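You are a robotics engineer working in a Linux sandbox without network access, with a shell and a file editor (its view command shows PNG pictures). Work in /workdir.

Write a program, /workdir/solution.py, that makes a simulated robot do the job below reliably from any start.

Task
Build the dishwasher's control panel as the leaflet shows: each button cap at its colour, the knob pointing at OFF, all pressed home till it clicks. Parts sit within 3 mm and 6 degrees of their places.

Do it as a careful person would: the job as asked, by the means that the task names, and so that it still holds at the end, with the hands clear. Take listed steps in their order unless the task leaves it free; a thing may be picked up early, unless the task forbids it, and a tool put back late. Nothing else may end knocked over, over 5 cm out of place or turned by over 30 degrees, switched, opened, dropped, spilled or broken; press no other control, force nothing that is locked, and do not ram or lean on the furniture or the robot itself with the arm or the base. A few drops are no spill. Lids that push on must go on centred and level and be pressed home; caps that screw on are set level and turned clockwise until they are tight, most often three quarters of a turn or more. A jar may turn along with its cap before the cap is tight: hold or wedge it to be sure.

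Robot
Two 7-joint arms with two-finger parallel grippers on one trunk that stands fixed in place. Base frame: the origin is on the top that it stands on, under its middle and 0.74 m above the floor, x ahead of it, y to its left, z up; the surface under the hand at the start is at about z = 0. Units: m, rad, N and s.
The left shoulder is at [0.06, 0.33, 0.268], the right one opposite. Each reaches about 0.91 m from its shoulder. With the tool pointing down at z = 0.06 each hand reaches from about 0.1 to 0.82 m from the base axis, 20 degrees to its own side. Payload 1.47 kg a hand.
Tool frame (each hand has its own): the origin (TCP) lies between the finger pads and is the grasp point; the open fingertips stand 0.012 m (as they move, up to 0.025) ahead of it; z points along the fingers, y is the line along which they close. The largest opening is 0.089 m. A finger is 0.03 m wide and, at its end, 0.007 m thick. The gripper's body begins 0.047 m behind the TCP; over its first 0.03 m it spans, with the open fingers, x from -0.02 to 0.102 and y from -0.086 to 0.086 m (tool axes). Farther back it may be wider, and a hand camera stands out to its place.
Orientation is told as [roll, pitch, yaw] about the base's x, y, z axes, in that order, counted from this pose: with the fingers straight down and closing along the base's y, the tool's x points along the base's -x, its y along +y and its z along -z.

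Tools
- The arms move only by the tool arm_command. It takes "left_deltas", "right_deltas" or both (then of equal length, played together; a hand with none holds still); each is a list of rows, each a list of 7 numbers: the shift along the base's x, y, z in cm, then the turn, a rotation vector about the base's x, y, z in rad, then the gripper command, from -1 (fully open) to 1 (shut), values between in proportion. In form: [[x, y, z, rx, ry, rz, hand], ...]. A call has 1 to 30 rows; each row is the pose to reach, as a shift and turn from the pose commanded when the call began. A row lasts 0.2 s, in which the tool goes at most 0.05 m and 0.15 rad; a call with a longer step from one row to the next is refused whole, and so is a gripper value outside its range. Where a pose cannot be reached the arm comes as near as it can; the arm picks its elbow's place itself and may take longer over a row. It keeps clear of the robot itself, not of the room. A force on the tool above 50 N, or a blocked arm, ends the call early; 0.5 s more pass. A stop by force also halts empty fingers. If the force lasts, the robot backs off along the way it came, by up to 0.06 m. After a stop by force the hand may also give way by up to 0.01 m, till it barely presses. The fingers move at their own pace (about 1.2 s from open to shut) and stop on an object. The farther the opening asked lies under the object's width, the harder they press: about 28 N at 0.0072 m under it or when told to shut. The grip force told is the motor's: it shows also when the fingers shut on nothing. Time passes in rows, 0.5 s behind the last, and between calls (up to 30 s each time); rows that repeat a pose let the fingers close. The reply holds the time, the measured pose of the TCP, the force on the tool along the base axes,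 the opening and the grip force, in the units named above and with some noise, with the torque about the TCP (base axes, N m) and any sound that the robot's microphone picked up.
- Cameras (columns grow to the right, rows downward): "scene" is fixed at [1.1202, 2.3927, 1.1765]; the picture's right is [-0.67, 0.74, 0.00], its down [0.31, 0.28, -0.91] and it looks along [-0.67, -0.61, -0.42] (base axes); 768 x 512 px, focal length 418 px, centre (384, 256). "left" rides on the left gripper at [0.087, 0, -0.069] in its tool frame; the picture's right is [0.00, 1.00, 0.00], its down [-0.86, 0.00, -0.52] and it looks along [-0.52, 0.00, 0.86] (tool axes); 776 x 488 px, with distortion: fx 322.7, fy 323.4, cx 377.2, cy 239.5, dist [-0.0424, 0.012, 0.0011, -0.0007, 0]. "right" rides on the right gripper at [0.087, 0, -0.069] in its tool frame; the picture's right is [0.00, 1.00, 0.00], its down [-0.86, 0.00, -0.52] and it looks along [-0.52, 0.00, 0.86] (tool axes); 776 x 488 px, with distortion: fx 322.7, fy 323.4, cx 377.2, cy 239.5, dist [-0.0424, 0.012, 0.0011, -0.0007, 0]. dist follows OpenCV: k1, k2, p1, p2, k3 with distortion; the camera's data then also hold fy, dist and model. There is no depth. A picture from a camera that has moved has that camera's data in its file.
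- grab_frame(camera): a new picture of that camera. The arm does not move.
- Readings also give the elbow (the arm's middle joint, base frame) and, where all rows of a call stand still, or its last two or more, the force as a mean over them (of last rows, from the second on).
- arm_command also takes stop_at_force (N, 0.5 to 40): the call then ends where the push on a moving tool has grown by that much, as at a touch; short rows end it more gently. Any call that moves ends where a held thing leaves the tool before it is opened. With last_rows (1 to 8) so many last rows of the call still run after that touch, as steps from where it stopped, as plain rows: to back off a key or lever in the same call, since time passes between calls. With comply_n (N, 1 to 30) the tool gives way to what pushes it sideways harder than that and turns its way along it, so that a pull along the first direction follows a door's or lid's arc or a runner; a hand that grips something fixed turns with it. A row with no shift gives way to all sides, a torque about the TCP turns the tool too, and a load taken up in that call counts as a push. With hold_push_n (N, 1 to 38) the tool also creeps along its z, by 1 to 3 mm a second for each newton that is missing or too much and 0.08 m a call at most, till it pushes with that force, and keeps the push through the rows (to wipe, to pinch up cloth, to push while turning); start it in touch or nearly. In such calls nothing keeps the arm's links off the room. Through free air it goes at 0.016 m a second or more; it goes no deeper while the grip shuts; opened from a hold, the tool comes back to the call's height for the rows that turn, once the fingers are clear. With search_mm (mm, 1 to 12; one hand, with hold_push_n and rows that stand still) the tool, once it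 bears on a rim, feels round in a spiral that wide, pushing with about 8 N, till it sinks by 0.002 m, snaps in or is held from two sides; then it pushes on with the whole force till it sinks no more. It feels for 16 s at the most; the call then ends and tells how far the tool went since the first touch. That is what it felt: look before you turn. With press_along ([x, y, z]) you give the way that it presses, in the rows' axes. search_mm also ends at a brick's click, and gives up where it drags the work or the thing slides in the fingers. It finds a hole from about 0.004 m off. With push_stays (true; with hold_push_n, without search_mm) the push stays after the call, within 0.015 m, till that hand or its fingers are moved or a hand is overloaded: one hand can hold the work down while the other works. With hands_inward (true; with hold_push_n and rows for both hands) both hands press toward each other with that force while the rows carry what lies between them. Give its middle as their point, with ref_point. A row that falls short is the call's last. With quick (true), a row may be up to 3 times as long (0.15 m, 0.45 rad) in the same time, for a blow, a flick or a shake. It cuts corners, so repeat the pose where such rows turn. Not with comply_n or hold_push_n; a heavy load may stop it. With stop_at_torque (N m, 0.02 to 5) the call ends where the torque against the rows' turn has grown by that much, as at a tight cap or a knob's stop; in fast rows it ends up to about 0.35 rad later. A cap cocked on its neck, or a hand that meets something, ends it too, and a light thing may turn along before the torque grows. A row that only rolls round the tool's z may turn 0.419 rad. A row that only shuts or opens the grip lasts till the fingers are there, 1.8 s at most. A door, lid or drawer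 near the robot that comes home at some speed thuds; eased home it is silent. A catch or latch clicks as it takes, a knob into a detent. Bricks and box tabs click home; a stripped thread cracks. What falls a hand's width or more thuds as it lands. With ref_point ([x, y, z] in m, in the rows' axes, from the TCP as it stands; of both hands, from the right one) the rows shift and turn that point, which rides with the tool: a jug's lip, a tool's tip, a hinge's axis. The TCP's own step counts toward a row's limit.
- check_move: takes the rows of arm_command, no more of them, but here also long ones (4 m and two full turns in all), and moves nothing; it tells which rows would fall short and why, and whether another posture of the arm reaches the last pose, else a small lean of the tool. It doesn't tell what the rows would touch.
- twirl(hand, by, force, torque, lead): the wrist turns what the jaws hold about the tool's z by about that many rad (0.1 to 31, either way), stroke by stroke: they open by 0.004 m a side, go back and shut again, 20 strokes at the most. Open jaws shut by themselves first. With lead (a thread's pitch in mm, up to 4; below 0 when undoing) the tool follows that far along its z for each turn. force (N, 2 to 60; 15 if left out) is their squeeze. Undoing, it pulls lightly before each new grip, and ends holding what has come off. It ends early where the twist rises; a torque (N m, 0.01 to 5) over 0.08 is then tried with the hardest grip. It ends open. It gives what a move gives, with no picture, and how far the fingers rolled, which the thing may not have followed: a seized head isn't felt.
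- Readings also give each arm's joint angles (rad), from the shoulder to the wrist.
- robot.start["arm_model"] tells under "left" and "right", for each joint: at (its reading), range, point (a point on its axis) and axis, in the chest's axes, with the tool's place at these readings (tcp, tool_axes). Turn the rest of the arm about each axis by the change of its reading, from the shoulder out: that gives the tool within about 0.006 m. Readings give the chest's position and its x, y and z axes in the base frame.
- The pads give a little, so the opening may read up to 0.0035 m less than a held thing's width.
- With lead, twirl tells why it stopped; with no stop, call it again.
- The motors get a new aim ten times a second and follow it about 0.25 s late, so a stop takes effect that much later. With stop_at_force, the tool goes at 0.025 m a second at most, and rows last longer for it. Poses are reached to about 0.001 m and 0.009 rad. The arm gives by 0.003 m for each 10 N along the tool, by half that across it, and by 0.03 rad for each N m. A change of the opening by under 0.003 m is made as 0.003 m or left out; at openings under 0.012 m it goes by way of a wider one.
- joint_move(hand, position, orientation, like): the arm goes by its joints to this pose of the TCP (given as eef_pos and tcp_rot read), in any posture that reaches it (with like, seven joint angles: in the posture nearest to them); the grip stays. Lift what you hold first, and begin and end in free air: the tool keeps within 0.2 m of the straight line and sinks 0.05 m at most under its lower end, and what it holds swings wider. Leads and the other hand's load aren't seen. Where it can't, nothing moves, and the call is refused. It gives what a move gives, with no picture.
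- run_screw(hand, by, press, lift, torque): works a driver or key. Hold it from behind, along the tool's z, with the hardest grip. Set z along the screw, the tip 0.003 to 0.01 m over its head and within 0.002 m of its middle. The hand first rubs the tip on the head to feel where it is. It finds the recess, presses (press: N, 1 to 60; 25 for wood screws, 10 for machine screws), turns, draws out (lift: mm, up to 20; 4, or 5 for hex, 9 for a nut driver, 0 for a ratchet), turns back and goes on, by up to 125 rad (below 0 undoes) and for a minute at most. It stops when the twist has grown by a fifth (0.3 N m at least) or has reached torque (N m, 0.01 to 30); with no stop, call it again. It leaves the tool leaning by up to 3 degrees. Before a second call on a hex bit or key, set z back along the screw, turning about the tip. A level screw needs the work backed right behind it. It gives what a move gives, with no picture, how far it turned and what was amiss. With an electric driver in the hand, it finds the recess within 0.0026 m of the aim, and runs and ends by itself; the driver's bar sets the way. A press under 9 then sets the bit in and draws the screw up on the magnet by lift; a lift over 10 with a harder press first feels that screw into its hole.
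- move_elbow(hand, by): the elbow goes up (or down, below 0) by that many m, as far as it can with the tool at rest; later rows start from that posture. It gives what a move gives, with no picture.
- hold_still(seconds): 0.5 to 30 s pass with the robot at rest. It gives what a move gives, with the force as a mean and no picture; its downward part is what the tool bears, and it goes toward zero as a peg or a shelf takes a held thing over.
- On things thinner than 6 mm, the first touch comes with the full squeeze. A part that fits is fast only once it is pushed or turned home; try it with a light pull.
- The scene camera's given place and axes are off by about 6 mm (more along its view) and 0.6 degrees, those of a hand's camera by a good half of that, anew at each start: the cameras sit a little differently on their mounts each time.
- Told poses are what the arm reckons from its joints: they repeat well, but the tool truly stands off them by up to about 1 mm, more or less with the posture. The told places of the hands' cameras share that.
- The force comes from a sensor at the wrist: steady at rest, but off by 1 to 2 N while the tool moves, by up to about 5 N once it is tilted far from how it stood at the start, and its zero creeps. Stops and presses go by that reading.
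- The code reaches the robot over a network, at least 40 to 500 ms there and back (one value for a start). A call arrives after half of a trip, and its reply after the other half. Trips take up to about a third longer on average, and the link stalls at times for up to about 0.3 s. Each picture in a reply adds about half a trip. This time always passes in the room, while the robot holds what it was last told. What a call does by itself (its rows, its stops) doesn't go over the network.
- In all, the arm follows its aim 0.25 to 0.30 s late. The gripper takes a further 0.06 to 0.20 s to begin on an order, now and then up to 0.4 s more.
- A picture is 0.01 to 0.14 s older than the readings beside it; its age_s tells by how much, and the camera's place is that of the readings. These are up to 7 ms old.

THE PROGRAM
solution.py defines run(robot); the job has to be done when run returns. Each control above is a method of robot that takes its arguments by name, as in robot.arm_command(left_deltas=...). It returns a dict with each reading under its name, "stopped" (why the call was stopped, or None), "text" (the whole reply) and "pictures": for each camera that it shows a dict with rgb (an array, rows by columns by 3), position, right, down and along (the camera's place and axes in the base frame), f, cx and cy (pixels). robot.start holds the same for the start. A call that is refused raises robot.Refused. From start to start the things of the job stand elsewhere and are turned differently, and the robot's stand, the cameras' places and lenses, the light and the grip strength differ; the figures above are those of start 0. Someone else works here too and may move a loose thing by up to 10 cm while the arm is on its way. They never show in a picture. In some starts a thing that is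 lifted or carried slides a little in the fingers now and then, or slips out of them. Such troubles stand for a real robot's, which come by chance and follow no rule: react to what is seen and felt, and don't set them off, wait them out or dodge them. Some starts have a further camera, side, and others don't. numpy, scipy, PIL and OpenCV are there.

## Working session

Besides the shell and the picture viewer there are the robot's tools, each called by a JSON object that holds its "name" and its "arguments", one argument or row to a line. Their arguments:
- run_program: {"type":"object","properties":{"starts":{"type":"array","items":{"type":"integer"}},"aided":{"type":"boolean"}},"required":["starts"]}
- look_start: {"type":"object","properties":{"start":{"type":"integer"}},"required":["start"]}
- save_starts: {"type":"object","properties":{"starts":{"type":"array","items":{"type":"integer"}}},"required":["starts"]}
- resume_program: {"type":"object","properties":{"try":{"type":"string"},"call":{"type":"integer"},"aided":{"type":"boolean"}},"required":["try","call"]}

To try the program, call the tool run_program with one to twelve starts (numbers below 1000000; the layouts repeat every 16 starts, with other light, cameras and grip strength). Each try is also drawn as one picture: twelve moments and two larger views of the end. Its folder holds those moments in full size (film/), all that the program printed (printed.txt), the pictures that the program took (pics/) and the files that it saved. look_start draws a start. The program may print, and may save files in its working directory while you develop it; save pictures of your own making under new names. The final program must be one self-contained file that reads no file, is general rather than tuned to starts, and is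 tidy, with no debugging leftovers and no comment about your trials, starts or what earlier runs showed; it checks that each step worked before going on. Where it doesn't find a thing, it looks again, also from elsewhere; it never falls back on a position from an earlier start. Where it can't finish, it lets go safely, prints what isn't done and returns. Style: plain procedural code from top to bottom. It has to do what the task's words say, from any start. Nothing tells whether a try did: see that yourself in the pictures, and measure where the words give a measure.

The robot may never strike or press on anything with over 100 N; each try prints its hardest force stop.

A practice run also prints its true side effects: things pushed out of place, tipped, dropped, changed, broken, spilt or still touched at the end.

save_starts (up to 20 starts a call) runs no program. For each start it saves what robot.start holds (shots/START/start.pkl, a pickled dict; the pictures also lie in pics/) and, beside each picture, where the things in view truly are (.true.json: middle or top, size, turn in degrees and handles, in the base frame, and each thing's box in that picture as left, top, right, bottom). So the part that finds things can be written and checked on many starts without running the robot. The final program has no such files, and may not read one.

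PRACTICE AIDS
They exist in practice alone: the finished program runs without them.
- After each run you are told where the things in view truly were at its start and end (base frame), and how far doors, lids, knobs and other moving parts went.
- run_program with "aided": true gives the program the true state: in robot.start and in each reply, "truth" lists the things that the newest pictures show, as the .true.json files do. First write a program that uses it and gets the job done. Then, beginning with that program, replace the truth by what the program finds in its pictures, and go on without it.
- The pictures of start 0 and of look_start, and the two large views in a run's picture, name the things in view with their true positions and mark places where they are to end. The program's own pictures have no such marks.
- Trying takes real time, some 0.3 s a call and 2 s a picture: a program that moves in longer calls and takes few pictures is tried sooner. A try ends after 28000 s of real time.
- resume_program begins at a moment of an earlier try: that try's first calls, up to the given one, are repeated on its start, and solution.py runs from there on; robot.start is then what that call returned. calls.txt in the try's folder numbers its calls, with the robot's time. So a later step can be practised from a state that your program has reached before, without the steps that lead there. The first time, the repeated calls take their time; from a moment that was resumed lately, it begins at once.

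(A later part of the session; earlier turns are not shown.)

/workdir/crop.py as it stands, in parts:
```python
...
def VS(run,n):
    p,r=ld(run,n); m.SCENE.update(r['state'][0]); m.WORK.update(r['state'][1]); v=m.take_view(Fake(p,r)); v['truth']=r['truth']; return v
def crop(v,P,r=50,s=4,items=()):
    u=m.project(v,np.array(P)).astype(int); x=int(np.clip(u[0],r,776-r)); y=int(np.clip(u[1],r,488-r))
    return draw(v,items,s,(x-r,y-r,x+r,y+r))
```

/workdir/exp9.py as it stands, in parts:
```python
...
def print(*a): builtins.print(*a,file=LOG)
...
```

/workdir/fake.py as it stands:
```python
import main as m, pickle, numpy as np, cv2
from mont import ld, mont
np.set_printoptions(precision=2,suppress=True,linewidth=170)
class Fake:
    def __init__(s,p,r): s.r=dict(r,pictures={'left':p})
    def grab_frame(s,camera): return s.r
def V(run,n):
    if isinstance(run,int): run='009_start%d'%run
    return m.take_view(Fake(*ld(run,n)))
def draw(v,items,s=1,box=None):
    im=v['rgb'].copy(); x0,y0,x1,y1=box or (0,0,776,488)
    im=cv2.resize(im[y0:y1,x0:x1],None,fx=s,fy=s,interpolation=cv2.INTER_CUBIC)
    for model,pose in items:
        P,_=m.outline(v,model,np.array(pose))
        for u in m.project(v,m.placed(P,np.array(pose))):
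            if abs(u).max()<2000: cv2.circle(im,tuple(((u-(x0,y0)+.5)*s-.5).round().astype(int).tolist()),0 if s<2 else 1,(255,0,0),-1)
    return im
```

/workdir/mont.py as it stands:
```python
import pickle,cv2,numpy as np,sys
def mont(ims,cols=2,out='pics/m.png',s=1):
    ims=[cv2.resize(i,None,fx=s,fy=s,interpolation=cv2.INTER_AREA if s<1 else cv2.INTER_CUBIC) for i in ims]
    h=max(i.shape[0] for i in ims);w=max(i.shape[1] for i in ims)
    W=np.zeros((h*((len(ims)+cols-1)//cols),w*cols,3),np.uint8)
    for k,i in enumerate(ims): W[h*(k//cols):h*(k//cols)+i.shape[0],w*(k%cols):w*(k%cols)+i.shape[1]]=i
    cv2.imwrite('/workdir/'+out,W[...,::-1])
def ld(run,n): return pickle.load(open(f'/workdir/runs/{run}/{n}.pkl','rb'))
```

```bash
cd /workdir && cat exp10.py && echo ------- && cat hook.py && echo ------- && cat t21.py && echo ------ && cat build.sh buildx.sh summ.py fin.py
```

```text
TIPPING_LEAN = 1.05


def tip_over(robot, box, pose, way):
    length, width, height = MM * np.array(box)
    angle = min(np.arctan2(length, height) + 0.32, 1.54)
    turns = [tool_turn(pose[3], lean) for lean in (TIPPING_LEAN - angle, TIPPING_LEAN)][::way]
    levels = height / 2, (length * np.sin(angle) + height * np.cos(angle)) / 2
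    x, z = np.linalg.solve([-turn[2, [0, 2]] for turn in turns], [tip_drop(turn) + 0.002 - level for turn, level in zip(turns, levels)])
    start, end = [pose[:3] + level * UP - turn @ (x, 0, z) for turn, level in zip(turns, levels)]
    rise_to_carry_height(robot)
    ARM["opening"] = width + 0.012
    travel(robot, start, turns[0])
    settle(robot, start + 0.035 * UP, step=0.025)
    move(robot, start, step=0.005, stop_at_force=5)
    set_opening(robot, 0)
    take_view(robot)
    move(robot, start + 0.025 * UP, step=0.008)
    move(robot, end + 0.02 * UP, turns[1])
    touch_down(robot, 0.025, 2)
    _log("end", _f(end), ARM["reply"]["left_joint angles"], ARM["reply"]["left_tcp_rot"])
    take_view(robot)
    set_opening(robot, width + 0.01)
    move(robot, ARM["place"] + 0.04 * UP, step=0.01)


def run(robot):
    SCENE.update(mount=np.zeros(6), sheet=0.005)
    note(robot.start)
    get_ready(robot)
    steps = survey(robot)
    fit_part(robot, *steps[0])
    WORK["cover"] = "circuit board"
    TN = {'relay': 'relay', 'light guide': 'light guide', 'buzzer': 'buzzer', 'stem': 'button stem', 'dial shaft': 'dial shaft', 'knob': 'programme knob', 'red cap': 'red button cap'}
    BOX = {'relay': (16, 20, 18), 'light guide': (12, 32, 28), 'buzzer': (16, 16, 16), 'stem': (12, 12, 33), 'dial shaft': (16, 16, 36), 'knob': (36, 36, 18), 'red cap': (19.6, 19.6, 12)}
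    key = int(robot.start["left_eef_pos"][1] > 0.42)
    for i, name in enumerate(['buzzer', 'stem', 'dial shaft', 'red cap', 'knob', 'relay', 'light guide']):
        way = 1 if key % 2 else -1
        if way < 0 and i > 4:
            break
        hold, lay = pick_up(robot, name, claim(name, SHOULDER))
        pose = np.array([0.6, 0.32, SCENE["sheet"], 0, 0])
        place, turn = tool_for(hold, pose)
        travel(robot, place, turn)
        move(robot, place + 0.015 * UP, step=0.015, stop_at_force=5)
        touch_down(robot, 0.025, 3)
        let_go(robot, name)
        box = BOX[name]
        for k in range(4):
            _log("TIP", name, k, way)
            tip_over(robot, box, pose, way)
            box = box[::-1]
            ARM["opening"] = 0.06
            travel(robot, pose[:3], tool_turn(0, 0))
            for _ in range(6):
                ts = [t for t in robot.grab_frame(camera="left")["truth"] if t["name"] == TN[name]]
                if ts:
                    break
                move(robot, ARM["place"] + (0.01, 0.005, 0.01))
            t = min(ts, key=lambda t: np.linalg.norm(t["centre"] - pose[:3]))
            pose[:2] = t["centre"][:2]
            _log("TRUTH", t)
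            for yaw in (0, 1.2):
                move(robot, pose[:3] + (0, 0, 0.07), tool_turn(yaw, 0))
                take_view(robot)
            _log("LOOKED", name, k, _D["n"] - 1, list(pose[:2]))
            if abs(t["tilt"] - (90, 180, 90, 0)[k]) > 20:
                break
        # sweep it out of the way
        settle(robot, pose[:3] + (0, 0, 0.07), tool_turn(0, 0))
        move(robot, pose[:3] + (0, 0, 0.028), step=0.01, stop_at_force=5)
        set_opening(robot, 0)
        travel(robot, np.array([0.36 + 0.04 * i, 0.0, 0]), tool_turn(0, 0)) if False else None
        travel(robot, np.array([0.3, -0.01 + 0.05 * (i % 3), 0]) - (0.05 * (i // 3), 0, 0), tool_turn(0, 0))
        touch_down(robot, 0.1, 3)
        set_opening(robot, 0.06)
        rise_to_carry_height(robot)
-------


# ================= development hook =================
import pickle as _pk, time as _tm, traceback as _tb
np.set_printoptions(precision=1, suppress=True, linewidth=200)
_LOG = open("log.txt", "w", buffering=1)
_D = dict(depth=0, n=0, call=0)


def _f(a):
    if isinstance(a, np.ndarray) and a.shape == (5,):
        return "P(%.1f %.1f %.1f y%.1f p%.1f)" % (*a[:3] * 1e3, *np.degrees(a[3:]))
    if isinstance(a, np.ndarray) and a.shape == (3,):
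        return "(%.1f %.1f %.1f)" % tuple(a * 1e3)
    if isinstance(a, np.ndarray) and a.shape == (3, 3):
        return "R" + str(np.round(Rotation.from_matrix(a).as_euler("ZYX", degrees=True), 1))
    if isinstance(a, (tuple, list)):
        return "[" + ", ".join(_f(b) for b in a) + "]"
    if isinstance(a, dict):
        return "v%s" % a.get("n", "")
    if isinstance(a, float):
        return "%.3f" % a
    return "" if isinstance(a, _Proxy) else str(a)


def _log(*a):
    print("  " * _D["depth"] + " ".join(str(b) for b in a), file=_LOG)


class _Proxy:
    def __init__(s, robot):
        s.robot, s.start, s.Refused = robot, robot.start, robot.Refused

    def __getattr__(s, name):
        def call(**k):
            r = getattr(s.robot, name)(**k)
            _D["call"] += 1
            if name == "grab_frame":
                _D["n"] += 1
                rd = {q: v for q, v in (r if "left_eef_pos" in r else ARM["reply"]).items() if q != "pictures"}
                rd["state"] = (dict(SCENE), {q: v for q, v in WORK.items() if q != "views"})
                rd["truth"] = r.get("truth")
                _pk.dump((r["pictures"][k["camera"]], rd), open("v%d.pkl" % _D["n"], "wb"))
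                _log("#%d PIC v%d" % (_D["call"], _D["n"]), "left_eef_pos" in r)
            else:
                rows = k.get("left_deltas", [])
                _log("#%d t%.0f" % (_D["call"], r["clock"]), name[:3], len(rows), k.get("stop_at_force", ""), _f(np.array(r["left_eef_pos"])),
                     "F", r["left_ft_force"], "o%.1f" % (r["left_opening"] * 1e3), r.get("heard", "") or "", (r["stopped"] or "")[:60])
            return r
        return call


def _trace(fn):
    def wrapped(*a, **k):
        quiet = fn.__name__ in ("measure", "spot", "track_work", "check_hold", "take_view", "calibrate")
        if fn.__name__ == "measure" and _D.get("spot"):
            return fn(*a, **k)
        if not quiet:
            _log(">", fn.__name__, _f(a))
        _D["depth"] += 1
        _D["spot"] = _D.get("spot", 0) + (fn.__name__ == "spot")
        try:
            r = fn(*a, **k)
        finally:
            _D["depth"] -= 1
            _D["spot"] -= fn.__name__ == "spot"
        if fn.__name__ == "take_view":
            r["n"] = _D["n"]
        else:
            _log("<", fn.__name__, _f(a) if quiet else "", "=", _f(r), _f(WORK["pose"]) if fn.__name__ == "track_work" else "")
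        return r
    return wrapped


for _n in TRACED:
    if _n in globals():
        globals()[_n] = _trace(globals()[_n])
_run = run


def run(robot):
    try:
        _run(_Proxy(robot))
    except Exception:
        _log(_tb.format_exc())
        print(_tb.format_exc()[-400:])
-------
from looked import *
import glob
P=m.PARTS
P['relay lying']['model']=m.block((17.8,19.8),16,.7); P['relay on end']['model']=m.block((17.8,15.8),20,.7)
P['relay upside down']=dict(P['relay'],model=m.block((15.8,19.8),18,0,1)); m.STANCES['relay'].append('relay upside down')
def best(views,name,near,joint):
    out=[]
    for st in m.STANCES[name]:
        part=P[st]; box=np.ndim(part['size'])>0
        model=part['model'] if np.ndim(P[name]['size']) else part['model'][:1]
        if st=='stem': model=[m.solid(0,0,12,0,33,1.2)]
        c=[p for p in m.candidates(views[0],st,m.SCENE['sheet']) if np.linalg.norm(p[:2]-near[:2])<.015]
        if not c: out.append((0,st,0,None)); continue
        r=[]
        for yaw in np.arange(0,np.pi*(1+(st in m.ONE_WAY_ROUND)) if box else .1,np.pi/6):
            p,f=m.fit(views,model,(*c[0][:3],yaw,0),(.005,.005,0,.2*box,0),8)
            if not joint: f=np.mean([m.fit([v],model,p,(.002,.002,0,.03*box,0),4)[1] for v in views])
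            r.append((f,st,np.degrees(p[3]),p))
        out.append(max(r,key=lambda r:r[0]))
    return sorted(out,key=lambda r:-r[0])
def face(v,name,p):
    part=P[name]; a=np.arange(48)*np.pi/24
    pts=np.array([[(r*part['size']*np.cos(b),r*part['size']*np.sin(b),part['height']) for b in a] for r in np.linspace(0,.33,8).tolist()+[.41]])*1e-3
    t=m.lookup(v['tone'][...,0].copy(),m.project(v,pts+p[:3]))/.6
    ref=np.median(t[-1]); return t[:-1].max()-ref, ref-t[:-1].min()
for run in('014_start35','013_start36','014_start36'):
    for _,name,k,n,t in looked(run):
        if name in('stem','dial shaft'): continue
        vs=[VS(run,'v%d'%(n+j)) for j in(0,1)]
        s=''
        for joint in(1,0):
            o=best(vs,name,np.array(t['centre']),joint); s+=' || '+' '.join('%.2f %s'%(f,st[len(name):][:4] or 'UP') for f,st,y,p in o[:3])
        if o[0][1]==name and not np.ndim(P[name]['size']): s+=str(np.array([face(v,name,o[0][3]) for v in vs]).ravel())
        print(run[-2:],name,t['tilt'],s)
from t14 import st,M,N,SRC
for p in('buzzer','knob','red','yellow','green'):
    o=[]
    for s in M:
        st(s); v=V(s,p+'_0'); q,f=m.measure(v,N[p],np.array([*SRC[p][1:],M[s][6],0,0]))
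        if f>.3:o.append(face(v,N[p],q))
    print(p,np.min(o,0),np.max(o,0))
------
#!/bin/bash
# dev build: main.py + hook
cd /workdir
cat main.py > solution.py
echo 'TRACED = "take_view measure spot track_work check_hold calibrate search survey locate_work close_in grip pick_up set_down lower_into_place press_home look_in_place fit_part stand_up recover inspect".split()' >> solution.py
cat hook.py >> solution.py
python3 -c "import ast;ast.parse(open('solution.py').read())"
#!/bin/bash
cd /workdir
cat main.py $1 > solution.py
echo 'TRACED = "take_view measure spot track_work check_hold calibrate search survey locate_work close_in grip pick_up set_down lower_into_place press_home look_in_place fit_part stand_up recover inspect tip_over fetch".split()' >> solution.py
cat hook.py >> solution.py
python3 -c "import ast;ast.parse(open('solution.py').read())"
import sys,re,glob
for d in sys.argv[1:]:
    L=open(d+'/log.txt').read().split('\n'); out=[]; part=''; nm=0; lo=1
    for i,l in enumerate(L):
        t=l.strip()
        if t.startswith('> fit_part'): part=t[14:-1].replace('.400','').replace('.500','').replace('.200',''); nt=0; op=None; pushes=0
        if 'left the tool' in t or ('stopped' in t and 'force on the tool changed' not in t): out.append(f'{part}: {t[:150]}')
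        if re.match(r'< (close_in|grip|pick_up|search|lower_into_place|press_home|fit_part|locate_work|look_in_place|survey|stand_up|recover|inspect)\s+= (None|False)',t): out.append(f'{part}: L{i+1} {t[2:]}')
        if t.startswith('< track_work') and 'False' in t: out.append(f'{part}: L{i+1} track False')
        if t.startswith(('< search','< set_down')) and 'None' not in t: out.append(f'{part}: L{i+1} {t[2:]}')
        if t.startswith('< check_hold'):
            g=re.findall(r'\[\(([-\d. ]+)\), R\[([-\d. ]+)\]\]',t)
            if len(g)==2:
                a,b=[[float(x) for x in (p+' '+q).split()] for p,q in g]
                df=[round((y-x+180)%360-180,1) for x,y in zip(a,b)]
                if max(map(abs,df))>1.5: out.append(f'{part}: L{i+1} hold change {df}')
        if t.startswith('> lower_into'): nt=0
        if re.search(r'arm \d+ 7 ',t): out.append(f'{part}: L{i+1} 7N {t[:48]}')
        if 'Traceback' in t: out.append('CRASH '+L[-2])
    last=[l for l in L if re.match(r'\s*#\d+ t',l)][-1].split()[:2]
    print(d.split('/')[-1],*last,open(d+'/printed.txt').read().strip()[-80:])
    for o in out: print('    ',o)
# last true offsets of each part from its place, relative to the case
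import sys,glob,pickle,numpy as np,re
X={'circuit board':[0],'relay':[119.4,86.5],'light guide':[-14],'buzzer':[54.2],'button stem':[-44,-71,-98],'dial shaft':[-132],'panel front':[0],'red button cap':[-44],'yellow button cap':[-71],'green button cap':[-98],'programme knob':[-132]}
Z={'circuit board':31,'relay':32,'light guide':37,'buzzer':31,'button stem':40,'dial shaft':41,'panel front':53,'programme knob':58}
def truths(d):
    fs=sorted(glob.glob(d+'/v*.pkl'),key=lambda f:int(re.findall(r'v(\d+)',f)[-1]))
    return [(f.split('/')[-1][:-4],pickle.load(open(f,'rb'))[1]['truth']) for f in fs]
if __name__=='__main__':
  for d in sys.argv[1:]:
    last={}; case=None
    for n,T in truths(d):
        for t in T:
            if t['name']=='panel case': case=t
        for t in T:
            if t['name'] in X:
                a=np.radians(case['yaw']-180); R=np.array([[np.cos(a),-np.sin(a)],[np.sin(a),np.cos(a)]])
                l=(np.array(t['centre'][:2])-case['centre'][:2])@R*1e3
                x=min(X[t['name']],key=lambda x:abs(x-l[0]))
                if abs(l[0]-x)<8 and abs(l[1])<8: last[t['name'],x]=(l[0]-x,l[1],t['centre'][2]*1e3-Z.get(t['name'],56),(t['yaw']-case['yaw']+90)%180-90,t['tilt'])
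    print(d[-7:],' '.join('%s%d:(%.0f,%.0f,%.0f y%.0f t%.0f)'%(k[0].split()[-1][:5],k[1],*v) for k,v in last.items() if (max(map(abs,v[:2]))>1.2 or abs(v[2])>.5 or abs(v[3])>2.5 or v[4]>1.5) and k[0]!='programme knob' and k[0]!='green button cap'),len(last))
```

```bash
cd /workdir && cat crop.py looked.py tl.py && grep -h -A3 -B3 "left the tool" runs/011_start25/log.txt runs/011_start29/log.txt runs/012_start47/log.txt runs/012_start48/log.txt | cut -c1-170 | head -70; grep -n "close_in \[, stem" -A6 runs/012_start35/log.txt | head -30 | cut -c1-170
```

```text
from fake import *
from fin import truths
def VS(run,n):
    p,r=ld(run,n); m.SCENE.update(r['state'][0]); m.WORK.update(r['state'][1]); v=m.take_view(Fake(p,r)); v['truth']=r['truth']; return v
def crop(v,P,r=50,s=4,items=()):
    u=m.project(v,np.array(P)).astype(int); x=int(np.clip(u[0],r,776-r)); y=int(np.clip(u[1],r,488-r))
    return draw(v,items,s,(x-r,y-r,x+r,y+r))
from crop import *
import re,ast
def looked(run):
    out=[]; t=None
    for l in open(f'runs/{run}/log.txt'):
        if l.startswith('TRUTH'): t=ast.literal_eval(l[6:])
        g=re.match(r'LOOKED ([a-z ]+) (\d) (\d+)',l)
        if g: out.append((run,g[1],int(g[2]),int(g[3]),t))
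    return out
from fin import *
d,name=sys.argv[1:3]; last=None
for n,T in truths(d):
    s=' | '.join('%s y%.0f t%.0f sz%s'%(np.round(np.array(t['centre'])*1e3).astype(int),t['yaw'],t['tilt'],np.round(np.array(t['foot_top_z'])*1e3).astype(int)) for t in T if t['name']==name)
    if s!=last: print(n,s)
    last=s
      #55 t94 arm 8 5 (801.7 311.0 43.5) F [0.0, 0.2, 0.5] o35.9  
      #56 t95 arm 1  (801.8 311.1 43.8) F [0.1, 0.2, 0.2] o19.9  
      #57 t97 arm 4  (801.6 311.0 64.1) F [0.4, 0.2, 0.1] o19.9  
      #58 t98 arm 3  (801.7 311.4 116.5) F [0.0, 0.1, 0.5] o0.0  stopped in row 3 (left hand): the held thing left the tool; 
    < grip  = None 
    > search [, relay, P(807.8 310.6 9.6 y0.0 p0.0)]
      #59 t100 arm 1  (801.7 311.5 116.1) F [0.0, 0.0, 0.4] o88.4  
--
      #205 t299 arm 8 5 (578.8 306.1 39.8) F [0.1, 0.1, -0.1] o36.3  
      #206 t300 arm 1  (578.9 305.9 40.4) F [0.2, 0.3, 0.0] o19.9  
      #207 t302 arm 5  (578.3 306.1 59.9) F [0.3, 0.0, -0.4] o19.9  
      #208 t303 arm 3  (578.3 306.2 112.2) F [0.4, 0.0, -0.4] o0.0  stopped in row 3 (left hand): the held thing left the tool; 
    < grip  = None 
    > search [, relay, P(578.4 305.7 9.6 y0.0 p0.0)]
      #209 t305 arm 1  (578.3 306.2 112.1) F [0.4, -0.1, -0.4] o88.8  
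--
      #54 t87 arm 8 5 (802.6 311.3 42.5) F [0.0, -0.5, 0.3] o36.0  
      #55 t88 arm 1  (802.7 311.4 42.7) F [-0.1, -0.3, 0.6] o19.9  
      #56 t90 arm 5  (802.5 311.5 63.0) F [0.0, -0.4, 0.4] o19.9  
      #57 t91 arm 3  (802.5 311.3 113.6) F [0.1, -0.4, 0.0] o0.0  stopped in row 3 (left hand): the held thing left the tool; 
    < grip  = None 
    > search [, relay, P(810.4 310.6 8.5 y-0.1 p0.0)]
      #58 t93 arm 1  (802.8 311.4 113.3) F [-0.2, -0.4, 0.2] o88.9  
--
      #74 t101 arm 8 5 (757.0 310.8 42.5) F [-0.2, 0.5, 0.0] o35.6  
      #75 t102 arm 1  (757.0 310.8 42.5) F [0.0, 0.5, 0.1] o20.0  
      #76 t104 arm 4  (756.8 310.3 62.5) F [-0.1, 0.3, -0.3] o20.0  
      #77 t105 arm 3  (757.2 311.1 115.0) F [0.0, 0.5, -0.1] o0.0  stopped in row 3 (left hand): the held thing left the tool; 
    < grip  = None 
    > search [, relay, P(760.5 310.1 9.4 y0.4 p0.0)]
      #78 t107 arm 1  (757.1 311.1 114.8) F [0.1, 0.3, -0.2] o88.8  
--
      #22 t45 arm 8 5 (547.6 304.8 39.1) F [0.1, 0.2, -0.1] o41.6  
      #23 t47 arm 1  (547.6 304.8 39.2) F [0.4, 0.4, -0.1] o26.0  
      #24 t48 arm 5  (547.6 305.3 59.2) F [0.6, -0.1, -1.1] o26.0  
      #25 t50 arm 3  (547.3 305.1 112.2) F [0.5, 0.4, 0.0] o0.0  stopped in row 3 (left hand): the held thing left the tool; 
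    < grip  = None 
    > search [, circuit board, P(529.6 305.4 9.2 y-0.0 p0.0)]
      #26 t52 arm 1  (547.3 305.0 112.1) F [0.5, 0.6, 0.0] o88.8  
275:    > close_in [, stem, P(840.2 160.1 8.7 y0.0 p0.0)]
276-      #156 t215 arm 2  (582.4 186.3 112.0) F [0.1, -0.3, 0.9] o0.0  
277-      #157 t217 arm 7  (832.2 160.5 115.2) F [0.2, -0.4, 0.9] o28.0  
278-      #158 t219 arm 2  (832.1 160.2 87.6) F [-0.4, -0.4, 0.8] o28.0  
279-        #159 PIC v23 False
280-      < measure [v23, stem, P(840.2 160.1 8.7 y0.0 p0.0)] = [P(839.7 159.9 8.7 y0.0 p0.0), 0.577] 
281-    < close_in  = [P(839.7 159.9 8.7 y0.0 p0.0), (831.3 159.9 52.6), R[  0.  -23.8 180. ]] 
--
318:    > close_in [, stem, P(794.7 160.3 8.7 y0.0 p0.0)]
319-      #182 t248 arm 1  (484.5 185.1 111.4) F [-0.1, 0.1, 1.0] o0.0  
320-      #183 t250 arm 8  (786.8 161.0 115.4) F [-0.1, -0.1, 1.5] o28.0  
321-      #184 t252 arm 2  (787.3 160.7 87.1) F [0.0, -0.1, 1.0] o28.0  
322-        #185 PIC v26 False
323-      < measure [v26, stem, P(794.7 160.3 8.7 y0.0 p0.0)] = [P(794.8 159.7 8.7 y0.0 p0.0), 0.654] 
324-    < close_in  = [P(794.8 159.7 8.7 y0.0 p0.0), (787.5 159.7 52.0), R[  0. -17. 180.]] 
--
367:    > close_in [, stem, P(749.8 160.3 8.7 y0.0 p0.0)]
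368-      #214 t287 arm 1  (460.6 185.3 111.7) F [-0.1, -0.2, 1.3] o0.0  
369-      #215 t289 arm 8  (745.7 160.3 112.8) F [-0.2, 0.1, 1.0] o28.0  
370-      #216 t290 arm 2  (745.8 159.8 86.3) F [-0.3, 0.2, 1.4] o28.0  
371-        #217 PIC v29 False
372-      < measure [v29, stem, P(749.8 160.3 8.7 y0.0 p0.0)] = [P(750.0 159.9 8.7 y0.0 p0.0), 0.750] 
373-    < close_in  = [P(750.0 159.9 8.7 y0.0 p0.0), (745.6 159.9 51.0), R[  0.  -10.2 180. ]] 
```

```bash
cd /workdir
cat > /tmp/a.py <<'EOF'
from crop import *
import cv2
ims=[]
for n in ('v23','v26','v29'):
    v=VS('012_start35',n)
    ims.append(crop(v,{'v23':[.84,.16,.02],'v26':[.795,.16,.02],'v29':[.75,.16,.02]}[n],110,2))
from PIL import Image
Image.fromarray(np.hstack([np.array(i) for i in ims])).save('pics/m.png')
print([t for t in v['truth'] if 'stem' in t['name'] or 'hold' in t['name'] or 'ring' in t['name'] or 'rack' in t['name']])
print({t['name'] for t in v['truth']})
EOF
PYTHONPATH=. python3 /tmp/a.py; cat fake.py
```

```text
import main as m, pickle, numpy as np, cv2
from mont import ld, mont
np.set_printoptions(precision=2,suppress=True,linewidth=170)
class Fake:
    def __init__(s,p,r): s.r=dict(r,pictures={'left':p})
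    def grab_frame(s,camera): return s.r
def V(run,n):
    if isinstance(run,int): run='009_start%d'%run
    return m.take_view(Fake(*ld(run,n)))
def draw(v,items,s=1,box=None):
    im=v['rgb'].copy(); x0,y0,x1,y1=box or (0,0,776,488)
    im=cv2.resize(im[y0:y1,x0:x1],None,fx=s,fy=s,interpolation=cv2.INTER_CUBIC)
    for model,pose in items:
        P,_=m.outline(v,model,np.array(pose))
        for u in m.project(v,m.placed(P,np.array(pose))):
            if abs(u).max()<2000: cv2.circle(im,tuple(((u-(x0,y0)+.5)*s-.5).round().astype(int).tolist()),0 if s<2 else 1,(255,0,0),-1)
    return imTraceback (most recent call last):
  File "/tmp/a.py", line 1, in <module>
    from crop import *
  File "/workdir/crop.py", line 1, in <module>
    from fake import *
  File "/workdir/fake.py", line 1, in <module>
    import main as m, pickle, numpy as np, cv2
  File "/workdir/main.py", line 7, in <module>
    import cv2
ModuleNotFoundError: No module named 'cv2'
```

View /workdir/pics/m.png

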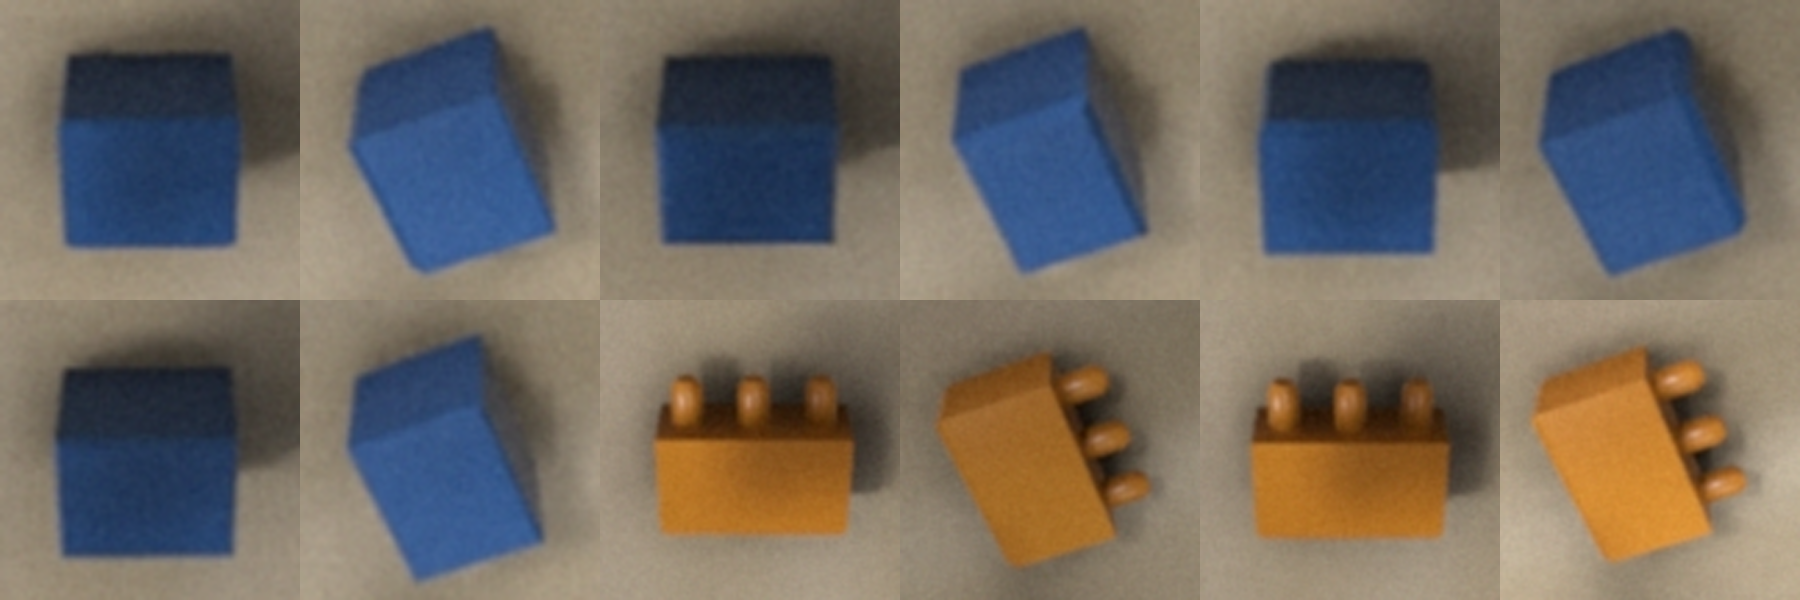

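```bash
cd /workdir && cp /tmp/a.py ta.py && python3 ta.py
```

```text
[{'name': 'button stem', 'centre': [0.75, 0.16, 0.026], 'size': [0.012, 0.012, 0.033], 'yaw': 180.0, 'tilt': 0, 'foot_top_z': [0.009, 0.042]}, {'name': 'button stem', 'centre': [0.46, 0.185, 0.04], 'size': [0.012, 0.012, 0.033], 'yaw': 180.0, 'tilt': 0, 'foot_top_z': [0.023, 0.056]}, {'name': 'button stem', 'centre': [0.487, 0.185, 0.04], 'size': [0.012, 0.012, 0.033], 'yaw': -180.0, 'tilt': 0, 'foot_top_z': [0.023, 0.056]}]
{'button stem', 'relay', 'baking soda refill', 'control panel board', 'shaker cup', 'programme knob', 'circuit board', 'panel front', 'green button cap', 'shaker barrel', 'control panel leaflet', 'panel case'}
```

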